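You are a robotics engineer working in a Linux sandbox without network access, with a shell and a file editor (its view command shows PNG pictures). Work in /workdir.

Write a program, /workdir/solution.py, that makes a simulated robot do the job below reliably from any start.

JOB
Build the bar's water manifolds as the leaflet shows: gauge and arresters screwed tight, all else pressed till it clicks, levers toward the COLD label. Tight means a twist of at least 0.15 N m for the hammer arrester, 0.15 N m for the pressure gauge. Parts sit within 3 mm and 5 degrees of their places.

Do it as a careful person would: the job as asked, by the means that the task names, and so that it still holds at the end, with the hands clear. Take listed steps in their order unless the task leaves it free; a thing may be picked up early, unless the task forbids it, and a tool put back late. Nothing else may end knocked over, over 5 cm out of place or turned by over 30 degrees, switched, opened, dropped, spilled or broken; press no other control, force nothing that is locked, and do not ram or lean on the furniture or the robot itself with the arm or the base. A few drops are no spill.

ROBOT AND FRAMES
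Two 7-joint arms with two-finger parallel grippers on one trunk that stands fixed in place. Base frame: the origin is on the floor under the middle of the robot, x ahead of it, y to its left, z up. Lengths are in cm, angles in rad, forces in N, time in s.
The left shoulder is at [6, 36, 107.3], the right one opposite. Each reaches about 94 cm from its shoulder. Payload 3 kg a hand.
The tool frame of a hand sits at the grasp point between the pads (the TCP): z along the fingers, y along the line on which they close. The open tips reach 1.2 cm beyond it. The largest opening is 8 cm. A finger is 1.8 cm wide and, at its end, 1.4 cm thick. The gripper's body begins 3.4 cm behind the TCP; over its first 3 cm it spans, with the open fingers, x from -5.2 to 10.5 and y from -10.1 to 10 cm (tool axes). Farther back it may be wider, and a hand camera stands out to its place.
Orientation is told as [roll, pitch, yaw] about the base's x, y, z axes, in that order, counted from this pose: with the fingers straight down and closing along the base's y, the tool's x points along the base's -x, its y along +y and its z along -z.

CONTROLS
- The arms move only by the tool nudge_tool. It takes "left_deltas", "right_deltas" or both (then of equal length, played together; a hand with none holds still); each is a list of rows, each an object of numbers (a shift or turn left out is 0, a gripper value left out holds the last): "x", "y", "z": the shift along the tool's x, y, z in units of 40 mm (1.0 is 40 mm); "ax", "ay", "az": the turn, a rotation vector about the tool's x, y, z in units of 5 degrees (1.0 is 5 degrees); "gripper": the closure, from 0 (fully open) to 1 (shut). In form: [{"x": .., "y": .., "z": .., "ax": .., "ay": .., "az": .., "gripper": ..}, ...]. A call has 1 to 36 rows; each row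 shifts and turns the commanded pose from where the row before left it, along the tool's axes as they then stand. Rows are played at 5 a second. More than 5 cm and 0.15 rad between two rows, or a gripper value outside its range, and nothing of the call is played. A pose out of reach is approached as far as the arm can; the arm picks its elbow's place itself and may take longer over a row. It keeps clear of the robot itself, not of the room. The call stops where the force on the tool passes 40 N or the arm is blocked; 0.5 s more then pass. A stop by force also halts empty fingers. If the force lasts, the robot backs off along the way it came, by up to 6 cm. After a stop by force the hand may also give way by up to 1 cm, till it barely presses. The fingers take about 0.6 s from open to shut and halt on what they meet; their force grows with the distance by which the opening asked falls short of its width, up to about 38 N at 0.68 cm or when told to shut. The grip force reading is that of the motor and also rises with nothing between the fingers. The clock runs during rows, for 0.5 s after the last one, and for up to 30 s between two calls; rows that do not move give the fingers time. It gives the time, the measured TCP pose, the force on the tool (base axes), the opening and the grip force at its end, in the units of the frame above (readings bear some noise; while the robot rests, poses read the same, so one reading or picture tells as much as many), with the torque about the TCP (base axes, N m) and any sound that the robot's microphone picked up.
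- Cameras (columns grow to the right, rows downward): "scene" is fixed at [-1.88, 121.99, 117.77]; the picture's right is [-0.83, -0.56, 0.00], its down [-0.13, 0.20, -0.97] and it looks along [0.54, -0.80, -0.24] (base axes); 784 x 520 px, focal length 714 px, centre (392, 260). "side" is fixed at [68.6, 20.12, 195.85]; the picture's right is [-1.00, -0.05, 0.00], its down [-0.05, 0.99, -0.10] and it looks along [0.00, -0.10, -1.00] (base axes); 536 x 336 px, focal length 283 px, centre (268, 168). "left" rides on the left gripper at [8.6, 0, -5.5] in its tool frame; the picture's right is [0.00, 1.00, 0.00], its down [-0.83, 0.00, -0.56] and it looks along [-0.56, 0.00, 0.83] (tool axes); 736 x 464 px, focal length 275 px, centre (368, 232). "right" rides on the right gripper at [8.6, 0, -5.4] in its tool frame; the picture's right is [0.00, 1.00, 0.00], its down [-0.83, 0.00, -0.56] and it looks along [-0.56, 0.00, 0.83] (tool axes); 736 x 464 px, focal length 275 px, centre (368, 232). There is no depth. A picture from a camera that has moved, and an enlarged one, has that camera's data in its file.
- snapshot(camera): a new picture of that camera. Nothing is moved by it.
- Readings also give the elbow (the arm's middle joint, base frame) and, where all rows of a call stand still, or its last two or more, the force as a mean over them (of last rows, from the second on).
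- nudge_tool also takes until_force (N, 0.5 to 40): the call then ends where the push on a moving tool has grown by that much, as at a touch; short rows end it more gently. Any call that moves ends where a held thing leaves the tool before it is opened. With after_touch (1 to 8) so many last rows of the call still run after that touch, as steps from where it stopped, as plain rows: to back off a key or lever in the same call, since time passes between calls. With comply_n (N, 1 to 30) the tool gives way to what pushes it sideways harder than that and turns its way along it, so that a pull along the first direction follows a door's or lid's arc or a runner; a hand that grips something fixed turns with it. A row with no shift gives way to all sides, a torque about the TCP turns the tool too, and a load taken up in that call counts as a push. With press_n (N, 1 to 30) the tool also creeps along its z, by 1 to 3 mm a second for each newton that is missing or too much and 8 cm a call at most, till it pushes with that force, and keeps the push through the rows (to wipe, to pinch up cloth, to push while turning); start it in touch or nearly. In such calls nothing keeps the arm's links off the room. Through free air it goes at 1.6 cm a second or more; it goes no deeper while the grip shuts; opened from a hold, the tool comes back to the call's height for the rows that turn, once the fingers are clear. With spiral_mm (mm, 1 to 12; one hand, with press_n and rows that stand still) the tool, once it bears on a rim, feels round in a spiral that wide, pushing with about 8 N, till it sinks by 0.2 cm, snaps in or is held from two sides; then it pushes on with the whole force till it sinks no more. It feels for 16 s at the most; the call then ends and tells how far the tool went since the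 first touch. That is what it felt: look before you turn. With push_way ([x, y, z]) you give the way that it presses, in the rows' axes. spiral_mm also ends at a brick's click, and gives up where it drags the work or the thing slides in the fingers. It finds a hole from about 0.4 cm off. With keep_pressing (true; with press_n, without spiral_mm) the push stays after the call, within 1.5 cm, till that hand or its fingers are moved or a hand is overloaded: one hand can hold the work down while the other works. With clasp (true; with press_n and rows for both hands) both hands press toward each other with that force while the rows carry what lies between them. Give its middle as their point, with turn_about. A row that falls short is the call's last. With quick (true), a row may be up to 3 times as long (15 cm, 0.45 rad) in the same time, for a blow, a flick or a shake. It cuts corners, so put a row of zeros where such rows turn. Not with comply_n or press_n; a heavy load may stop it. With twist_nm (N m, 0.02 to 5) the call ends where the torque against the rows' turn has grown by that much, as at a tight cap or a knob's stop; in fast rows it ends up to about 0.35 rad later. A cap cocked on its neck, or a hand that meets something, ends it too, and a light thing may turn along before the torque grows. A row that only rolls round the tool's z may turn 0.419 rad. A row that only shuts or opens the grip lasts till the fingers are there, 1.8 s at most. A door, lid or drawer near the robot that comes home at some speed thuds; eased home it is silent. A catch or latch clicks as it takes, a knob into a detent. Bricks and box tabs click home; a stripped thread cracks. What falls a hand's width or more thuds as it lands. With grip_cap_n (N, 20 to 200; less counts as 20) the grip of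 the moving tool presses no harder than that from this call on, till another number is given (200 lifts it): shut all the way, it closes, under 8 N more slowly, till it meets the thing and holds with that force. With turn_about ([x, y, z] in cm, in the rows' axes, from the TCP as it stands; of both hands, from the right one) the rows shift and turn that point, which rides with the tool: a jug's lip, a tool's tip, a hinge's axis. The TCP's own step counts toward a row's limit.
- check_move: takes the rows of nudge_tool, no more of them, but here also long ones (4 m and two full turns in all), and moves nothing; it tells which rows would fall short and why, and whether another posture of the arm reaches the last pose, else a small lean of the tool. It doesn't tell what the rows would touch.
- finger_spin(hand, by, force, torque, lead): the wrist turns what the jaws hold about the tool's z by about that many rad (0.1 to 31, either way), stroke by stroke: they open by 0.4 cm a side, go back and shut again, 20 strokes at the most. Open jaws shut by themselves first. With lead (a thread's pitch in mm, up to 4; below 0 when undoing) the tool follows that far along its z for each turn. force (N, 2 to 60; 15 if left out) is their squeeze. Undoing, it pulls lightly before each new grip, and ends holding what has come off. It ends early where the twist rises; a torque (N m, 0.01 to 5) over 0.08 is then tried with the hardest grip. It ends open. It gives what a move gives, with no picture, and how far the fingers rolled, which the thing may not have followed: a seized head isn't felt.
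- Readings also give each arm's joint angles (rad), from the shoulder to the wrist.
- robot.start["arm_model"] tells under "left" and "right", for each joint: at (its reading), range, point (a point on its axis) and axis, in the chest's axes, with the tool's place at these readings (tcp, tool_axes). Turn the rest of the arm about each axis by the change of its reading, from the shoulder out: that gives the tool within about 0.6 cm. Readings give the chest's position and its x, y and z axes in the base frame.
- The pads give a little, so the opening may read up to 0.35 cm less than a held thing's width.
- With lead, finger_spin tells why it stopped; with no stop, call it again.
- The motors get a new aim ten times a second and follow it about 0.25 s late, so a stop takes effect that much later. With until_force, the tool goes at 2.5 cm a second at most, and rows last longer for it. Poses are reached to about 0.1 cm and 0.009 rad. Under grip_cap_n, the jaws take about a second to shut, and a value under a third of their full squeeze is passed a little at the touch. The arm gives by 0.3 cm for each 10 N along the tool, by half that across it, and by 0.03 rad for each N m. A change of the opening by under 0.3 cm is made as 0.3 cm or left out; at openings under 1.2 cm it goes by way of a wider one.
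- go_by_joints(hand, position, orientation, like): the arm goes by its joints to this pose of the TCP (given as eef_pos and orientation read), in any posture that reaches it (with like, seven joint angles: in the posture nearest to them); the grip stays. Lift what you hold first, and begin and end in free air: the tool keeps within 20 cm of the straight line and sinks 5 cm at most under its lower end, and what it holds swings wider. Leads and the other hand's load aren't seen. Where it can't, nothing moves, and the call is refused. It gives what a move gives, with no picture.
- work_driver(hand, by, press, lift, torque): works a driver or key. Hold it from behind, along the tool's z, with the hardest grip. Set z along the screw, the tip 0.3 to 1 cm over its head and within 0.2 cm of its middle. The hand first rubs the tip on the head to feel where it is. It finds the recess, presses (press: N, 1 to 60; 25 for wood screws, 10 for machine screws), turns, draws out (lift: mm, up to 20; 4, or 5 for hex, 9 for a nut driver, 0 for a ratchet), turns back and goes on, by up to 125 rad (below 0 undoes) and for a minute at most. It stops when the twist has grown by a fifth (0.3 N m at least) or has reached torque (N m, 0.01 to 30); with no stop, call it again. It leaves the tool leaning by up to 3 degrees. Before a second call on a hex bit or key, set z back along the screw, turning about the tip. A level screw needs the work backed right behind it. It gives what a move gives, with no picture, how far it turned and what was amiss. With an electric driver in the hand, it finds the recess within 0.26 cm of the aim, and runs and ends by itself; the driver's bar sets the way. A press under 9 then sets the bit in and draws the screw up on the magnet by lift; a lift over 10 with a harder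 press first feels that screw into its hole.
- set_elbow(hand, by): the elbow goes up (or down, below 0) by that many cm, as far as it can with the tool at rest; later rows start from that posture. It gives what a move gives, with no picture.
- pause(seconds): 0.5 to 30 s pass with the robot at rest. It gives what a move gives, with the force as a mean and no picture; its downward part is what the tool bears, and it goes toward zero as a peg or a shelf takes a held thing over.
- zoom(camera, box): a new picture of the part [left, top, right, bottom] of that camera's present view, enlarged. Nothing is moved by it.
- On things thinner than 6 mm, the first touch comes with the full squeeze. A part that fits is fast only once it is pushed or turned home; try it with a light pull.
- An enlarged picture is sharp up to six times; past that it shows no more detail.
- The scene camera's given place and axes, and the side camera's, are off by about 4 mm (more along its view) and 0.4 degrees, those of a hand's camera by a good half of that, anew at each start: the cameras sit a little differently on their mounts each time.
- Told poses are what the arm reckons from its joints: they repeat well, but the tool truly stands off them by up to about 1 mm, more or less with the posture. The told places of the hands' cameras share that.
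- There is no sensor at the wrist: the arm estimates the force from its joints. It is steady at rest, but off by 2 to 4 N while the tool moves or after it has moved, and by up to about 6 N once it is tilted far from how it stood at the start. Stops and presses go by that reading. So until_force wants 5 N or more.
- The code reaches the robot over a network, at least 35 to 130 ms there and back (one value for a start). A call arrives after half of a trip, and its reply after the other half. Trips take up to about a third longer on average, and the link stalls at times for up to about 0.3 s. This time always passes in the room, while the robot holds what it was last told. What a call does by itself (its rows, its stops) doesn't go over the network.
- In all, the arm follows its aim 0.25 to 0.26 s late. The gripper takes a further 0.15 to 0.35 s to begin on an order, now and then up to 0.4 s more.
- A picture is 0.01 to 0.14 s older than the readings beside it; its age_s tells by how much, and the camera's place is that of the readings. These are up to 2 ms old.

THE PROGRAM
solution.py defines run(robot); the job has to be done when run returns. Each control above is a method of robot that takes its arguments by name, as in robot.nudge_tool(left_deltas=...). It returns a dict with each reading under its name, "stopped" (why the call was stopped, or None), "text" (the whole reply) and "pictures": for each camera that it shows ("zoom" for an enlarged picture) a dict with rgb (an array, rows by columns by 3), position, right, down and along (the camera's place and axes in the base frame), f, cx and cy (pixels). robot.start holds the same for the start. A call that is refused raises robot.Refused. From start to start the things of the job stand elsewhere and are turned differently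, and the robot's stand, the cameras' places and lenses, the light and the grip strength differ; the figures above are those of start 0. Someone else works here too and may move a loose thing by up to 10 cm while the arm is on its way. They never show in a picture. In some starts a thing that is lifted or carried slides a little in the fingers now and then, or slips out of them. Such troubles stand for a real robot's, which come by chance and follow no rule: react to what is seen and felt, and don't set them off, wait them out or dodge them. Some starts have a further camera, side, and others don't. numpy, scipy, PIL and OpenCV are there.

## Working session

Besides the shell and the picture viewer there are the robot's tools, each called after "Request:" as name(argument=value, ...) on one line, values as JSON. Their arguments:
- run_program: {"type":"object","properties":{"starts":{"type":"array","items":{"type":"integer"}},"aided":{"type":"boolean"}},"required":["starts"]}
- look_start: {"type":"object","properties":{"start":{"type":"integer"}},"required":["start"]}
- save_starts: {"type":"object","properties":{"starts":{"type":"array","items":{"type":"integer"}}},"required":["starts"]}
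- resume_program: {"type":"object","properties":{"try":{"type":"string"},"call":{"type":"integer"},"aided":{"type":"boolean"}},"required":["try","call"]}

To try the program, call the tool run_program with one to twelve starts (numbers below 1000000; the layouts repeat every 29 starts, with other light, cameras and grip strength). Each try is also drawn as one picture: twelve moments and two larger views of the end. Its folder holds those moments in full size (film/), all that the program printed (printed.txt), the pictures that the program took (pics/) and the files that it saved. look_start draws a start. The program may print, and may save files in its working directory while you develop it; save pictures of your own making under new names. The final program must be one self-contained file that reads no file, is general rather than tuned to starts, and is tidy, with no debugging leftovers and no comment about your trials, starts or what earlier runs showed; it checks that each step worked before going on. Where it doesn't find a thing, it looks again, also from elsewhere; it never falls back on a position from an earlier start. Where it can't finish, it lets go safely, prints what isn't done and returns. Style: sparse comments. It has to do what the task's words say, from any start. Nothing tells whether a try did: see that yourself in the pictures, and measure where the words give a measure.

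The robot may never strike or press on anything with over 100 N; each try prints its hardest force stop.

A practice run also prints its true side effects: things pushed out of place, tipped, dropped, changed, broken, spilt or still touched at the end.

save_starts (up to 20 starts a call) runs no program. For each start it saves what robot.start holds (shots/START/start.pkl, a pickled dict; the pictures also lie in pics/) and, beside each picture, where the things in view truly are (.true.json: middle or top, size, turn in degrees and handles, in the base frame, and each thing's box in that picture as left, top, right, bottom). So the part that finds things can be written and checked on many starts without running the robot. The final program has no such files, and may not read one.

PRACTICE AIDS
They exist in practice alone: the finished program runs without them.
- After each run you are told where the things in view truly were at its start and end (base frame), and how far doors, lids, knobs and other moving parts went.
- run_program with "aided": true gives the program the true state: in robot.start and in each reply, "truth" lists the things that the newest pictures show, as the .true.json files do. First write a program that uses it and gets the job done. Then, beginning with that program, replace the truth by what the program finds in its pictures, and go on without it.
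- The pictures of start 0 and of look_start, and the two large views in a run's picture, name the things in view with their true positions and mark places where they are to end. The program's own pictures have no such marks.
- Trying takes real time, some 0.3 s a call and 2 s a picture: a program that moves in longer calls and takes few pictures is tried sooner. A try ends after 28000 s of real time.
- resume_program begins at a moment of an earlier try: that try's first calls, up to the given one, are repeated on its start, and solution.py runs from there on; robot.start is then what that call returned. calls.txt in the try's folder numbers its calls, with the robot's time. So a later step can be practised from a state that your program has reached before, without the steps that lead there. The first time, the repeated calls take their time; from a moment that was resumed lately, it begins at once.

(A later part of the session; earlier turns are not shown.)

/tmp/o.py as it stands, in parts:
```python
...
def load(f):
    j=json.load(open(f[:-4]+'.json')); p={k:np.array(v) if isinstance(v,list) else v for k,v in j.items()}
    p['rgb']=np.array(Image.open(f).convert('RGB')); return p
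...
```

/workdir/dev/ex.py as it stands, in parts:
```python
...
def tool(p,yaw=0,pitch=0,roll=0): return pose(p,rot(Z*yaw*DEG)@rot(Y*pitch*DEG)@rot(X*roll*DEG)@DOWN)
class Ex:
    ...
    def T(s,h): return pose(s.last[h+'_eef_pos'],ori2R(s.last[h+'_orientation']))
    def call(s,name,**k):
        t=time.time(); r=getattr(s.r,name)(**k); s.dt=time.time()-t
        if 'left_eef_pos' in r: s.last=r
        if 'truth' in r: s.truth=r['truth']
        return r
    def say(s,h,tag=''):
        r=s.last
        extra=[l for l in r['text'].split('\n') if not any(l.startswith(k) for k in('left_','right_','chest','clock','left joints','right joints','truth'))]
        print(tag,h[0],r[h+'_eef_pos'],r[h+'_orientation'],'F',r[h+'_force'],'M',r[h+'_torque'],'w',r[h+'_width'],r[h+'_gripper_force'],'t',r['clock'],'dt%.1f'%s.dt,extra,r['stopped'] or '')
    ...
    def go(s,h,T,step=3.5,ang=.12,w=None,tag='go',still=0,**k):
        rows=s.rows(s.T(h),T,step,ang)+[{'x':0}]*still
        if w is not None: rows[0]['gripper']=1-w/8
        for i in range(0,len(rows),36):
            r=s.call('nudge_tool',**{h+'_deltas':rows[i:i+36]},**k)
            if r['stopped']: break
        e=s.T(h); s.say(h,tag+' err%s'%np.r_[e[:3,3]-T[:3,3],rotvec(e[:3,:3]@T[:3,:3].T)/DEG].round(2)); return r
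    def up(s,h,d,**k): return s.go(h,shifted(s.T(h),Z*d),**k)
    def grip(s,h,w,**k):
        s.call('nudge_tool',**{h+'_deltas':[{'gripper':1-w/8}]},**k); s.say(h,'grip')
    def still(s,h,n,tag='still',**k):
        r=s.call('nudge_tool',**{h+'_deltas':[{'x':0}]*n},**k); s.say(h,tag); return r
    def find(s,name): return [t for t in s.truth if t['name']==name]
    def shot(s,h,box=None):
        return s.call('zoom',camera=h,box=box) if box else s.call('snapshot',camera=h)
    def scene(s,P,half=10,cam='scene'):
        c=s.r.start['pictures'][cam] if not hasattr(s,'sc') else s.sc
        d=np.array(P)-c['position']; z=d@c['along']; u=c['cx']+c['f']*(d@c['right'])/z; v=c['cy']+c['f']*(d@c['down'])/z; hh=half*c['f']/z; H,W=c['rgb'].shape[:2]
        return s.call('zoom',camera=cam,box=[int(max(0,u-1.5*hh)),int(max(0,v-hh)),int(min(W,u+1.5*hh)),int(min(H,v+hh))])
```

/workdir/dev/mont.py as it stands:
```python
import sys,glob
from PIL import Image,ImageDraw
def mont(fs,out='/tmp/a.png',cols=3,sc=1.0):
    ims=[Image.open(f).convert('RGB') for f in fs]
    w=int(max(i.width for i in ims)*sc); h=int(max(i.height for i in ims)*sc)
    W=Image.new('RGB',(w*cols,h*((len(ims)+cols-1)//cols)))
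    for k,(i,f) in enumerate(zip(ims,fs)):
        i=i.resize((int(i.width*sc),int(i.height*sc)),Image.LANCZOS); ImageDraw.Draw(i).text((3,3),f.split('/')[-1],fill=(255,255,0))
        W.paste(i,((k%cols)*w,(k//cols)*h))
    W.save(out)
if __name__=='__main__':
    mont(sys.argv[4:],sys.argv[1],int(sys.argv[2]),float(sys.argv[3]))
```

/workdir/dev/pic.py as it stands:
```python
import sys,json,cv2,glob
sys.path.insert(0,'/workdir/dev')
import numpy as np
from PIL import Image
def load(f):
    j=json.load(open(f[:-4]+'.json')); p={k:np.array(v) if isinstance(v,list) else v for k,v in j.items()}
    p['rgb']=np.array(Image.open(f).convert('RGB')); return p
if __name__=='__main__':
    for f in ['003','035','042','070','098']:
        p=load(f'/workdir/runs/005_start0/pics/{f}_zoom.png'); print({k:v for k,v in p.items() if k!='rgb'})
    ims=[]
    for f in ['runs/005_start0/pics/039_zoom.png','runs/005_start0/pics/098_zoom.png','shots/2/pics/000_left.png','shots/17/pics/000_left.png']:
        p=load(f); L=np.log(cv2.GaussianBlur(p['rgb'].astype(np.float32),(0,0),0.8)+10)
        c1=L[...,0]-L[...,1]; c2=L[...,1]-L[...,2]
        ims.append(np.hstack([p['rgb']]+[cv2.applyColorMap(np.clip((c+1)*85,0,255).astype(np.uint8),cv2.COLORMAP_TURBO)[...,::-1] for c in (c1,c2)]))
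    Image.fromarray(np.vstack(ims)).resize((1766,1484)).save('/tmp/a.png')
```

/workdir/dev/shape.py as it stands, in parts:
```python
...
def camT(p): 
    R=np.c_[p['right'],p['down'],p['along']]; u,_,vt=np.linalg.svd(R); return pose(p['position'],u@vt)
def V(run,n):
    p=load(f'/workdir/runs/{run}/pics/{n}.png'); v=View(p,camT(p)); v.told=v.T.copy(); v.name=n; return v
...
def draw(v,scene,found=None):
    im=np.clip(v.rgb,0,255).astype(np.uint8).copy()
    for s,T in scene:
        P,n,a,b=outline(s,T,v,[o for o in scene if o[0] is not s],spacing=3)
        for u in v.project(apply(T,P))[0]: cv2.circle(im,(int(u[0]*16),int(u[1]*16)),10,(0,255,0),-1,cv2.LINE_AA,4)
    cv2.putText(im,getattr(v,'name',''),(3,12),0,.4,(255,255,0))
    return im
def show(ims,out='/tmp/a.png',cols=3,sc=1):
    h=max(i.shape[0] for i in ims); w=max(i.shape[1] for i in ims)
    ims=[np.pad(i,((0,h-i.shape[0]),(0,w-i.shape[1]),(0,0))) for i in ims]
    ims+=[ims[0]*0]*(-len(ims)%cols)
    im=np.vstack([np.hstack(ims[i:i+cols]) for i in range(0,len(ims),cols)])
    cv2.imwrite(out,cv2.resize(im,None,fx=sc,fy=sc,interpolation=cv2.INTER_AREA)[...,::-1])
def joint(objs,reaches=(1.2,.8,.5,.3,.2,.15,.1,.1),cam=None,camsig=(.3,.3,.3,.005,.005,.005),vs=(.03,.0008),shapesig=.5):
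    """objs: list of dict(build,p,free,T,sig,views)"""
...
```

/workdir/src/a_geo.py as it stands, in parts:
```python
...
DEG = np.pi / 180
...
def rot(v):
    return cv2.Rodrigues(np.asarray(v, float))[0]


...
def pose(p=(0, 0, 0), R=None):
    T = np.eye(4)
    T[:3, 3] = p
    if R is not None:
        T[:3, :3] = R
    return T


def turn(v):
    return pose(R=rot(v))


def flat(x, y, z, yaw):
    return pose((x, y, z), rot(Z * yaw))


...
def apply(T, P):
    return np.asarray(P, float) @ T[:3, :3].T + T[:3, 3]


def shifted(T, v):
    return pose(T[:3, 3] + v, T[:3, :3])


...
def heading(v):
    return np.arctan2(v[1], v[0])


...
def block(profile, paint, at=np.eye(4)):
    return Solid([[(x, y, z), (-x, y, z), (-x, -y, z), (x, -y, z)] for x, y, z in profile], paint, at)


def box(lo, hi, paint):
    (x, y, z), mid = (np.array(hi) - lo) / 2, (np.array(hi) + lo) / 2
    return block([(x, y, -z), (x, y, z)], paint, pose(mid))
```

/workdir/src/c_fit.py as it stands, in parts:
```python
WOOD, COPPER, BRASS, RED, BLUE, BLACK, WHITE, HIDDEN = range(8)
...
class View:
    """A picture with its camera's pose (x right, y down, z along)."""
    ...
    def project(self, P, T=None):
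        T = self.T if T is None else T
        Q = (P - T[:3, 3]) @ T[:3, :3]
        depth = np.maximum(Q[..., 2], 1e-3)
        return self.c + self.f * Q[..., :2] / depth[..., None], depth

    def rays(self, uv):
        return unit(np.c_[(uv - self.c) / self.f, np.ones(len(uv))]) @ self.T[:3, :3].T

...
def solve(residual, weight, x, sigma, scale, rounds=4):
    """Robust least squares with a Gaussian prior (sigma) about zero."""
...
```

View /tmp/a.png

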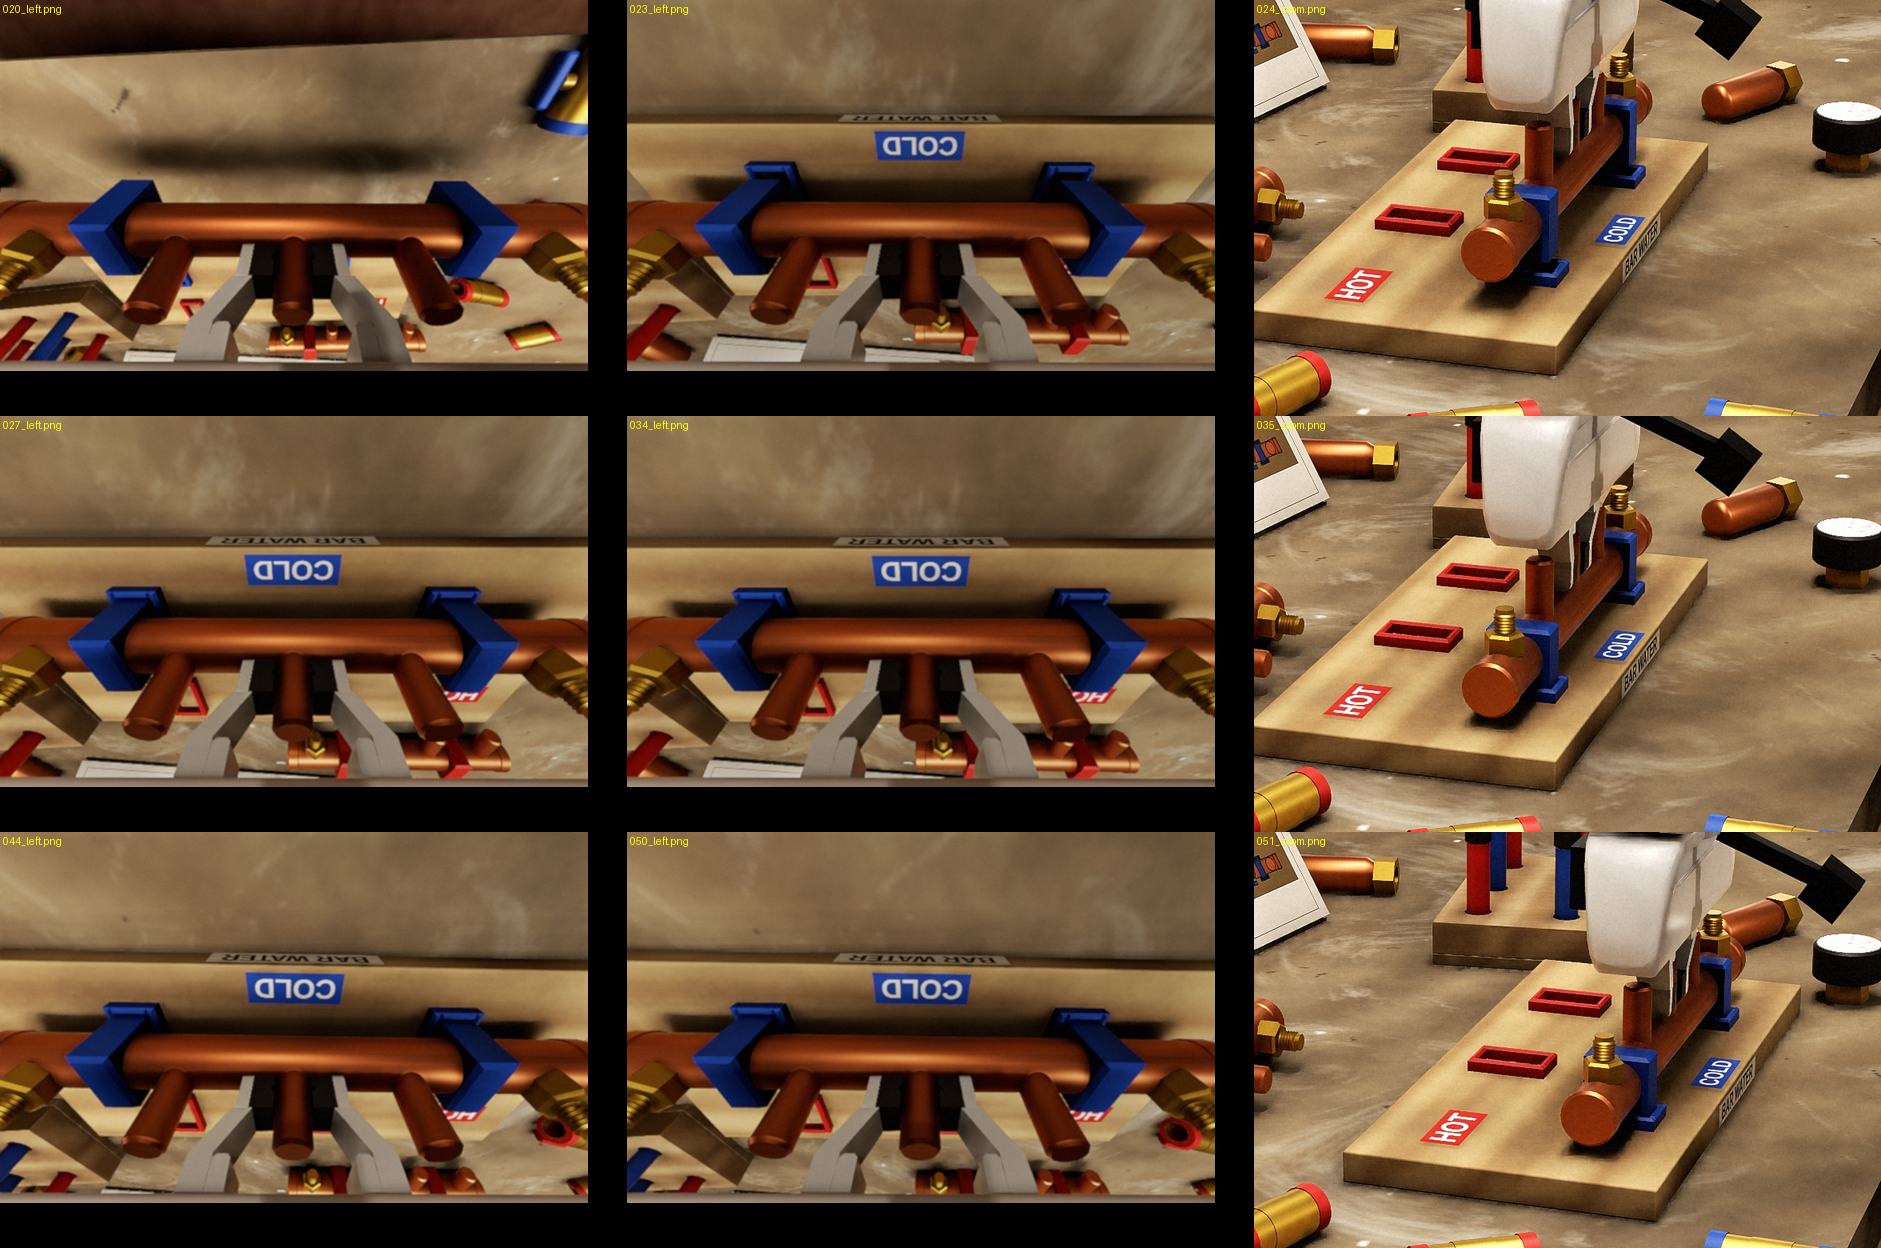

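```bash
cd /workdir; cat > solution.py <<'E'
exec(open('/workdir/dev/ex.py').read())
import pickle
def run(robot):
    e=Ex(robot); e.sc=pickle.load(open('/workdir/shots/12/start.pkl','rb'))['pictures']['scene']; h='right'
    e.go('left',tool([45,45,105]))
    u=np.array([np.cos(64*DEG),np.sin(64*DEG),0]); P=np.array([61.3,-34.3,75.3])+u*2.4
    G=tool(P,64,42); e.go(h,tool(P+Z*20,64,0),w=4.5); e.go(h,shifted(G,Z*15)); e.go(h,shifted(G,Z*4)); e.shot(h); e.go(h,G,step=1); e.scene(P,8)
    e.grip(h,0); e.up(h,4,step=1);e.up(h,12); e.shot(h)
    Q=np.array([52,-20,74+6.5]); D=tool(Q,30,-48)
    e.go(h,shifted(D,Z*10)); e.shot(h); e.go(h,shifted(D,Z*1)); e.shot(h); e.go(h,shifted(D,-Z*.5),step=.15,until_force=5); e.scene(Q,8); e.shot(h)
    e.grip(h,4.5); e.shot(h); e.go(h,e.T(h)@pose([0,0,-5]),step=1); e.up(h,10); e.shot(h)
    a=e.find('hammer arrester'); print(a); a=min(a,key=lambda t:np.linalg.norm(np.array(t['centre'])-Q))
    G=tool(a['centre'][:2]+[74+6.6],0)
    e.go(h,shifted(G,Z*12)); e.go(h,shifted(G,Z*4)); e.go(h,G,step=1); e.grip(h,0); e.up(h,12); e.shot(h)
    m=e.find('cold manifold')[0]; print(m)
    N=np.array([59.25,-2.33-12.2,75.8])
    e.go(h,tool(N+Z*(5.9+6.6+3))); e.go(h,tool(N+Z*(5.9+6.6+.5)),step=1); e.shot(h); e.scene(N+Z*8,6)
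    e.go(h,tool(N+Z*(4.5+6.6)),step=.15,until_force=5); e.shot(h); e.scene(N+Z*8,6)
    e.still(h,5,'spiral',press_n=8,spiral_mm=3); e.shot(h); e.scene(N+Z*8,6)
    for i in range(4):
        e.call('finger_spin',hand=h,by=12,force=25,torque=0.25,lead=1.75); e.say(h,'spin'); e.shot(h); e.scene(N+Z*8,6); print(e.find('hammer arrester'))
    e.up(h,12)
E
```

```text
(no output)
```

Request:
resume_program(try="runs/007_start12", call=46, aided=true)

```text
start 12: the program ran to its end; ended at 127 s after 52 calls; force stops 1, the hardest at 52 N; side effects: none; picture: runs/008_start12/film.png
truly, at the start (base frame, cm): manifold board middle [69.0, -2.3, 75.3], turned -89.0 degrees; hot manifold middle [83.0, 9.2, 75.8], turned -90.0 degrees; hot valve middle [72.5, 24.7, 75.1], turned -18.0 degrees; pipe stub middle [78.0, -25.4, 79.0], turned -83.0 degrees; hot valve middle [61.3, 25.7, 75.1], turned -55.0 degrees; pipe stub middle [72.9, -32.2, 79.0], turned -83.0 degrees; hot valve middle [85.4, 38.9, 75.1], turned 36.0 degrees; pipe stub middle [79.6, -37.3, 79.0], turned -83.0 degrees; hammer arrester middle [61.3, -34.3, 75.3], turned 64.0 degrees; cold manifold middle [52.8, 2.3, 77.3], turned -92.0 degrees; cold valve middle [47.6, 21.0, 75.1], turned -91.0 degrees; pipe stub middle [72.1, -26.2, 79.0], turned -83.0 degrees; cold valve middle [62.3, 47.6, 75.1], turned -131.0 degrees; pipe stub middle [78.8, -31.4, 79.0], turned -83.0 degrees; cold valve middle [57.5, 33.1, 75.1], turned -86.0 degrees; pipe stub middle [73.6, -38.1, 79.0], turned -83.0 degrees
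truly, at the end (base frame, cm): manifold board middle [63.5, -2.3, 75.3], turned -89.0 degrees; hot manifold middle [83.0, 9.2, 75.8], turned -90.0 degrees; hot valve middle [72.5, 24.7, 75.1], turned -18.0 degrees; pipe stub middle [78.0, -25.4, 79.0], turned -83.0 degrees; hot valve middle [61.3, 25.7, 75.1], turned -55.0 degrees; pipe stub middle [72.9, -32.1, 79.0], turned -81.0 degrees; hot valve middle [85.4, 38.9, 75.1], turned 36.0 degrees; pipe stub middle [79.6, -37.3, 79.0], turned -83.0 degrees; hammer arrester middle [61.3, -34.3, 75.3], turned 64.0 degrees; cold manifold middle [59.5, -2.4, 79.1], turned -89.0 degrees; cold valve middle [47.6, 21.0, 75.1], turned -92.0 degrees; pipe stub middle [72.1, -26.2, 79.0], turned -83.0 degrees; cold valve middle [62.3, 47.6, 75.1], turned -131.0 degrees; pipe stub middle [78.8, -31.4, 79.0], turned -83.0 degrees; cold valve middle [57.5, 33.1, 75.1], turned -86.0 degrees; pipe stub middle [73.6, -38.1, 79.0], turned -83.0 degrees
] 
go err[-0.05 -0.03  0.06 -0.    0.29  0.11] r [59.2, -14.56, 88.86] [0.0, 0.005, 0.002] F [-1.0, 0.3, 0.3] M [0.02, -0.01, 0.13] w 0.0 33.2 t 93.6 dt1.0 ['stops so far: 1, the hardest at 52 N'] 
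go err[ 0.07  0.02 -0.01  0.17 -0.23  0.06] r [59.32, -14.51, 86.89] [0.003, -0.004, 0.001] F [-0.4, 1.0, -0.1] M [-0.03, 0.16, 0.04] w 0.0 33.3 t 97.1 dt1.9 ['stops so far: 1, the hardest at 52 N'] 
spiral r [59.22, -14.22, 82.89] [0.0, -0.004, -0.002] F [-4.8, -3.3, 8.3] M [-0.19, -0.11, 0.03] w 0.0 33.5 t 116.7 dt19.3 ['the right tool went since the first touch: [-0.1, 0.32, 0.0]', 'stops so far: 1, the hardest at 52 N'] 
spin r [59.16, -14.24, 82.92] [0.001, -0.004, 0.0] F [-1.2, 1.4, -0.9] M [-0.11, -0.12, 0.01] w 0.0 33.0 t 118.9 dt2.2 ['stops so far: 1, the hardest at 52 N', 'fingers rolled: 0.0', 'strokes: 0', 'stopped: the jaws are shut, and hold nothing'] the jaws are shut, and hold nothing
[{'name': 'hammer arrester', 'centre': [61.3, -34.3, 75.3], 'size': [2.6, 2.8, 8.2], 'yaw': 64.0, 'tilt': 90, 'foot_top_z': [74.0, 76.6]}]
spin r [59.16, -14.24, 82.92] [0.001, -0.004, 0.0] F [-1.1, 1.4, -1.1] M [-0.11, -0.11, 0.01] w 0.0 33.5 t 121.1 dt1.9 ['stops so far: 1, the hardest at 52 N', 'fingers rolled: 0.0', 'strokes: 0', 'stopped: the jaws are shut, and hold nothing'] the jaws are shut, and hold nothing
[{'name': 'hammer arrester', 'centre': [61.3, -34.3, 75.3], 'size': [2.6, 2.8, 8.2], 'yaw': 64.0, 'tilt': 90, 'foot_top_z': [74.0, 76.6]}]
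spin r [59.16, -14.24, 82.92] [0.001, -0.004, 0.0] F [-1.0, 1.3, -0.9] M [-0.1, -0.1, 0.03] w 0.0 33.3 t 123.3 dt1.8 ['stops so far: 1, the hardest at 52 N', 'fingers rolled: 0.0', 'strokes: 0', 'stopped: the jaws are shut, and hold nothing'] the jaws are shut, and hold nothing
[{'name': 'hammer arrester', 'centre': [61.3, -34.3, 75.3], 'size': [2.6, 2.8, 8.2], 'yaw': 64.0, 'tilt': 90, 'foot_top_z': [74.0, 76.6]}]
spin r [59.16, -14.24, 82.92] [0.001, -0.004, 0.0] F [-1.0, 1.3, -1.2] M [-0.11, -0.11, 0.01] w 0.0 33.0 t 125.5 dt1.7 ['stops so far: 1, the hardest at 52 N', 'fingers rolled: 0.0', 'strokes: 0', 'stopped: the jaws are shut, and hold nothing'] the jaws are shut, and hold nothing
[{'name': 'hammer arrester', 'centre': [61.3, -34.3, 75.3], 'size': [2.6, 2.8, 8.2], 'yaw': 64.0, 'tilt': 90, 'foot_top_z': [74.0, 76.6]}]
go err[-0.02 -0.07  0.01  0.    0.    0.  ] r [59.14, -14.31, 94.93] [0.001, -0.004, 0.0] F [0.5, 0.8, 0.3] M [0.0, 0.17, 0.02] w 0.0 33.6 t 127.1 dt0.9 ['stops so far: 1, the hardest at 52 N']
```

```bash
cd /workdir; head -22 runs/008_start12/printed.txt | cut -c1-330; python3 dev/mont.py /tmp/a.png 3 0.7 $(ls runs/008_start12/pics/0*.png | head -6)
```

```text
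go err[ 0.    0.09  0.02  0.11 -0.23 -0.17] l [45.0, 45.09, 105.02] [0.002, -0.004, -0.003] F [-1.4, 1.0, -0.3] M [-0.06, -0.31, 0.12] w 3.99 0.1 t 57.9 dt2.3 [] 
go err[-0.08  0.03  0.04 -0.02 -0.05  0.29] r [62.27, -32.11, 95.34] [-0.001, 0.0, 1.122] F [-0.4, 0.7, 0.2] M [-0.06, -0.1, 0.03] w 4.51 0.0 t 60.4 dt1.8 [] 
go err[-0.   -0.07  0.01 -0.2   0.1  -0.34] r [62.35, -32.21, 90.31] [0.0, 0.737, 1.111] F [1.3, -1.3, 1.5] M [0.17, 0.02, 0.06] w 4.51 0.2 t 62.6 dt1.3 [] 
go err[ 0.55  0.24  1.27  0.2  -5.54 -0.48] r [62.9, -31.9, 80.57] [-0.11, 0.684, 1.037] F [-2.4, -3.6, 32.5] M [0.11, -3.1, -0.18] w 4.51 0.1 t 64.0 dt1.0 [] 
go err[ 0.77  0.23  4.98  0.14 -8.25 -0.91] r [63.12, -31.91, 80.28] [-0.162, 0.66, 0.997] F [0.7, -2.1, 1.6] M [0.16, 0.07, 0.03] w 4.51 0.1 t 65.0 dt0.9 ['stops so far: 1, the hardest at 52 N', 'stopped in row 2 (right hand): the force on the tool passed its limit at 52 N (the readings are from after the stop); the commanded p
grip r [63.07, -31.91, 80.42] [-0.138, 0.667, 1.011] F [-0.1, -1.1, 4.9] M [0.05, -0.48, 0.03] w 0.0 34.5 t 66.8 dt1.9 ['stops so far: 1, the hardest at 52 N'] 
go err[-0.03 -0.02 -0.07  0.11  0.72  0.04] r [63.04, -31.93, 84.35] [-0.123, 0.672, 1.021] F [1.5, -2.3, 1.0] M [0.19, 0.02, -0.1] w 0.0 33.8 t 68.2 dt1.5 ['stops so far: 1, the hardest at 52 N'] 
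go err[-0.03  0.11  0.    0.02  0.04  0.08] r [63.01, -31.82, 96.35] [-0.122, 0.672, 1.023] F [1.2, -1.7, 1.3] M [0.14, 0.0, -0.03] w 0.0 33.8 t 69.5 dt1.3 ['stops so far: 1, the hardest at 52 N'] 
go err[-0.03 -0.09 -0.03 -0.25  0.43  0.08] r [51.97, -20.09, 90.47] [0.0, -0.829, 0.525] F [0.5, 1.5, -2.1] M [-0.08, -0.11, -0.11] w 0.0 34.1 t 73.5 dt2.2 ['stops so far: 1, the hardest at 52 N'] 
go err[ 0.11  0.    0.01  0.04 -0.59  0.18] r [52.11, -20.0, 81.51] [-0.007, -0.847, 0.532] F [-0.5, 1.9, -1.6] M [-0.23, -0.08, -0.12] w 0.0 34.1 t 74.7 dt0.7 ['stops so far: 1, the hardest at 52 N'] 
go err[-0.05  0.01  0.01 -0.12  0.05  0.11] r [51.95, -19.99, 80.01] [-0.002, -0.836, 0.527] F [0.8, 1.0, -1.2] M [-0.07, -0.07, -0.05] w 0.0 33.8 t 77.6 dt1.6 ['stops so far: 1, the hardest at 52 N'] 
grip r [51.95, -19.98, 80.0] [-0.002, -0.834, 0.527] F [0.6, 0.8, -1.2] M [-0.07, -0.07, -0.02] w 4.55 0.0 t 79.1 dt0.8 ['stops so far: 1, the hardest at 52 N'] 
go err[ 0.03 -0.03 -0.03 -0.01 -0.14  0.03] r [48.77, -21.86, 83.33] [-0.004, -0.836, 0.529] F [0.5, 1.7, -3.3] M [-0.18, -0.14, -0.25] w 4.55 0.1 t 80.8 dt0.9 ['stops so far: 1, the hardest at 52 N'] 
go err[-0.03  0.02 -0.07 -0.02  0.26  0.01] r [48.74, -21.84, 93.26] [-0.001, -0.832, 0.527] F [0.9, -0.3, -2.7] M [-0.06, -0.08, -0.02] w 4.55 0.1 t 81.9 dt1.0 ['stops so far: 1, the hardest at 52 N'] 
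[{'name': 'hammer arrester', 'centre': [61.3, -34.3, 75.3], 'size': [2.6, 2.8, 8.2], 'yaw': 64.0, 'tilt': 90, 'foot_top_z': [74.0, 76.6]}]
go err[-0.06 -0.05 -0.03  0.17 -0.   -0.17] r [61.24, -34.35, 92.57] [0.003, 0.0, -0.003] F [-0.4, -0.1, -0.4] M [0.02, 0.02, 0.04] w 4.55 0.0 t 84.8 dt1.8 ['stops so far: 1, the hardest at 52 N'] 
go err[ 0.13 -0.02  0.07  0.29 -0.12 -0.17] r [61.43, -34.32, 84.67] [0.005, -0.002, -0.003] F [0.5, -0.7, -0.3] M [0.16, 0.11, 0.13] w 4.55 0.1 t 86.0 dt0.8 ['stops so far: 1, the hardest at 52 N'] 
go err[-0.11 -0.05  0.03 -0.17 -0.23  0.29] r [61.19, -34.35, 80.63] [-0.003, -0.004, 0.005] F [0.1, 0.6, -0.3] M [-0.15, 0.07, 0.04] w 4.55 0.1 t 87.5 dt1.3 ['stops so far: 1, the hardest at 52 N'] 
grip r [61.18, -34.35, 80.62] [-0.003, -0.004, 0.005] F [0.3, 0.5, -0.7] M [-0.17, 0.1, 0.04] w 0.0 33.2 t 89.2 dt0.9 ['stops so far: 1, the hardest at 52 N'] 
go err[ 0.05  0.04  0.03 -0.23  0.34 -0.11] r [61.23, -34.31, 92.65] [-0.007, 0.002, 0.003] F [-0.8, 0.4, -1.0] M [-0.15, -0.06, -0.01] w 0.0 32.9 t 90.6 dt0.8 ['stops so far: 1, the hardest at 52 N'] 
{'name': 'cold manifold', 'centre': [59.2, -2.3, 79.1], 'size': [30.0, 3.6, 6.6], 'yaw': -90.0, 'tilt': 0, 'foot_top_z': [75.8, 82.4]}
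go err[ 0.02  0.04 -0.07  0.   -0.17  0.  ] r [59.27, -14.49, 91.23] [0.0, -0.003, 0.0] F [-0.4, 0.2, -0.4] M [-0.07, 0.05, -0.01] w 0.0 32.7 t 92.4 dt1.0 ['stops so far: 1, the hardest at 52 N'] 
```

View /tmp/a.png

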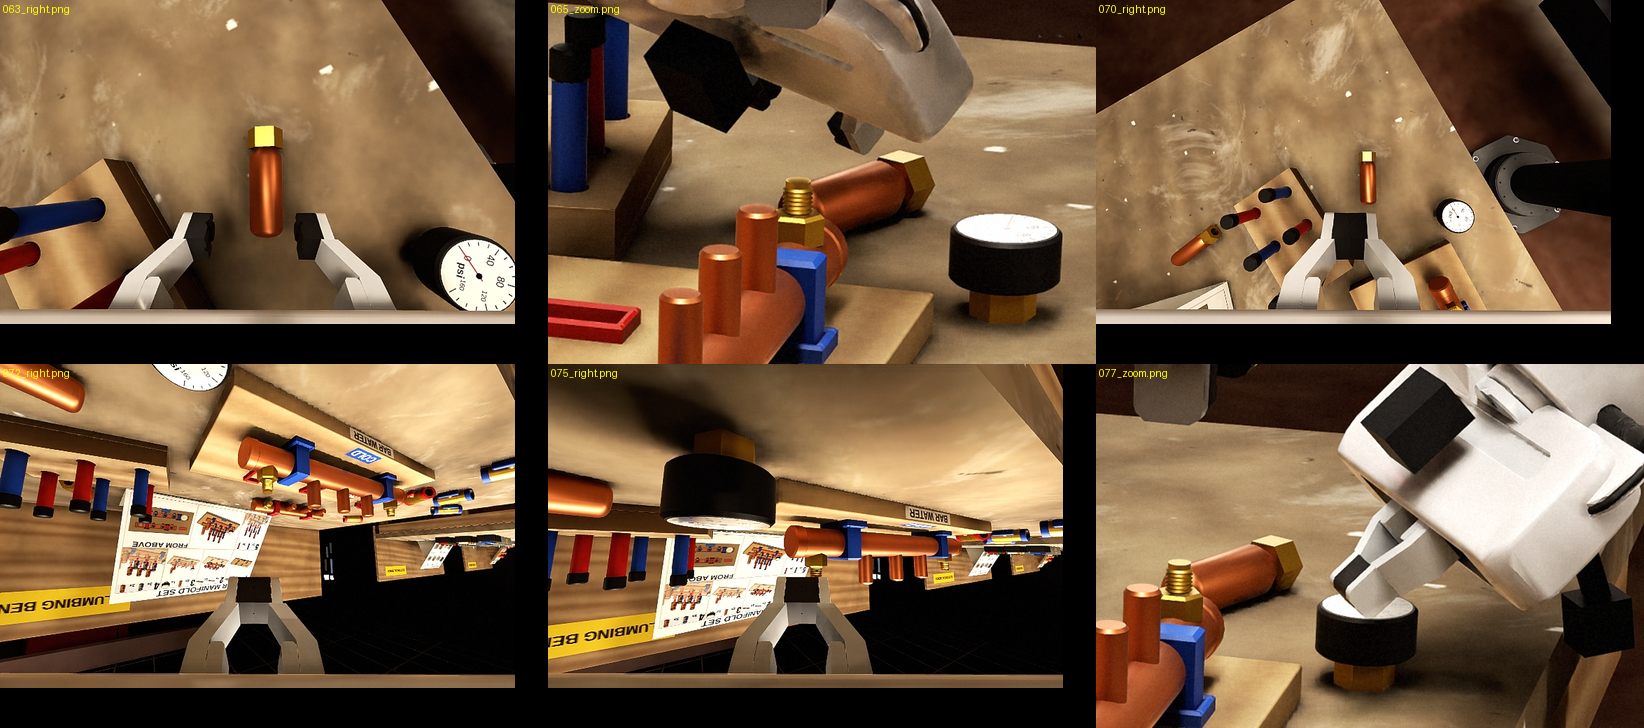

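```bash
cd /workdir; cat > /tmp/s2.py <<'E'
exec(open('/workdir/dev/shape.py').read())
import pickle
s=pickle.load(open('shots/0/start.pkl','rb'))
sc=View(s['pictures']['scene'],camT(s['pictures']['scene'])); sd=View(s['pictures']['side'],camT(s['pictures']['side']))
def tri(a,b):
    A=np.zeros((3,3));B=np.zeros(3)
    for v,u in((sc,a),(sd,b)):
        d=v.rays(np.array([u],float))[0]; M=np.eye(3)-np.outer(d,d); A+=M; B+=M@v.T[:3,3]
    return np.linalg.solve(A,B)
C=[tri(*x) for x in (((229,162),(143,181)),((364,149),(172,60)),((405,257),(225,88)),((283,293),(209,186)))]
print(np.round(C,1)); print([np.linalg.norm(C[i]-C[(i+1)%4]) for i in range(4)])
def leaf(p):
    at=turn(Y*p['t'])
    return [block([(.15,p['w'],p['z0']),(.15,p['w'],p['l'])],WHITE,at@pose((.15,0,0)))]
mid=(C[2]+C[3])/2; d=C[3]-C[2]; yaw=heading(d)-np.pi/2; up=(C[0]+C[1])/2-mid
P=dict(t=np.arctan2(np.hypot(*up[:2]),up[2]),w=np.linalg.norm(d)/2,l=np.linalg.norm(up),z0=0.)
print(P,mid,np.degrees(yaw))
vs=[sc,sd]+[V('005_start0',n) for n in('061_left','051_left','094_right','097_right','072_right')]
for v in vs: v.told=v.T.copy()
views,S,cam=joint([dict(build=leaf,p=P,free=['t','w','l'],T=flat(*mid[:2],74.3,yaw),sig=[2,2,.3,1e-5,1e-5,.1],views=vs)],reaches=(2,1.5,1,.8,.5,.3,.3),vs=(.2,.003),camsig=[1e-4]*6)
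ims=[draw(v,S) for v in views[:6]]
def rack(p): return [box((-p['a'],-p['b'],0),(p['a'],p['b'],p['h']),HIDDEN)]
vs=[V('005_start0',n) for n in('095_zoom','098_zoom','101_zoom')]
T=flat(75.42,-28.05,74,np.radians(-115))
for v in vs:
    v.T=v.T@pose((-.238,-.108,-.212),rot(np.radians([.108,-.17,.168])))
    im=v.rgb.astype(np.uint8).copy(); b=rack(dict(a=9,b=5.5,h=3))[0]; uv=v.project(apply(T,b.v))[0]
    for e in b.edges: cv2.line(im,tuple(uv[e[0]].astype(int)),tuple(uv[e[1]].astype(int)),(0,255,0))
    ims.append(im)
show(ims,sc=.8)
E
python3 /tmp/s2.py
```

```text
[[109.9  17.4 102.1]
 [104.4 -24.2 102. ]
 [ 90.9 -24.4  76.1]
 [ 94.   18.1  76.4]]
[np.float64(42.00023286902192), np.float64(29.270480842861705), np.float64(42.61735225342947), np.float64(30.216353901186665)]
{'t': np.float64(0.5167383732375377), 'w': np.float64(21.308676126714737), 'l': np.float64(29.722808968157516), 'z0': 0.0} [92.46242506 -3.11409798 76.23113641] -4.261416767840151
rms 0.036681646426283056 inl 0.6527777777777778 cam [0. 0. 0.] [ 0.  0. -0.]
view dev [0.2061 0.2198 0.3029 0.0017 0.0035 0.0035]
{'t': 0.522, 'w': 21.001, 'l': 30.131}
  T [92.335 -3.57  74.767] [ 0.   -0.   -6.05]
```

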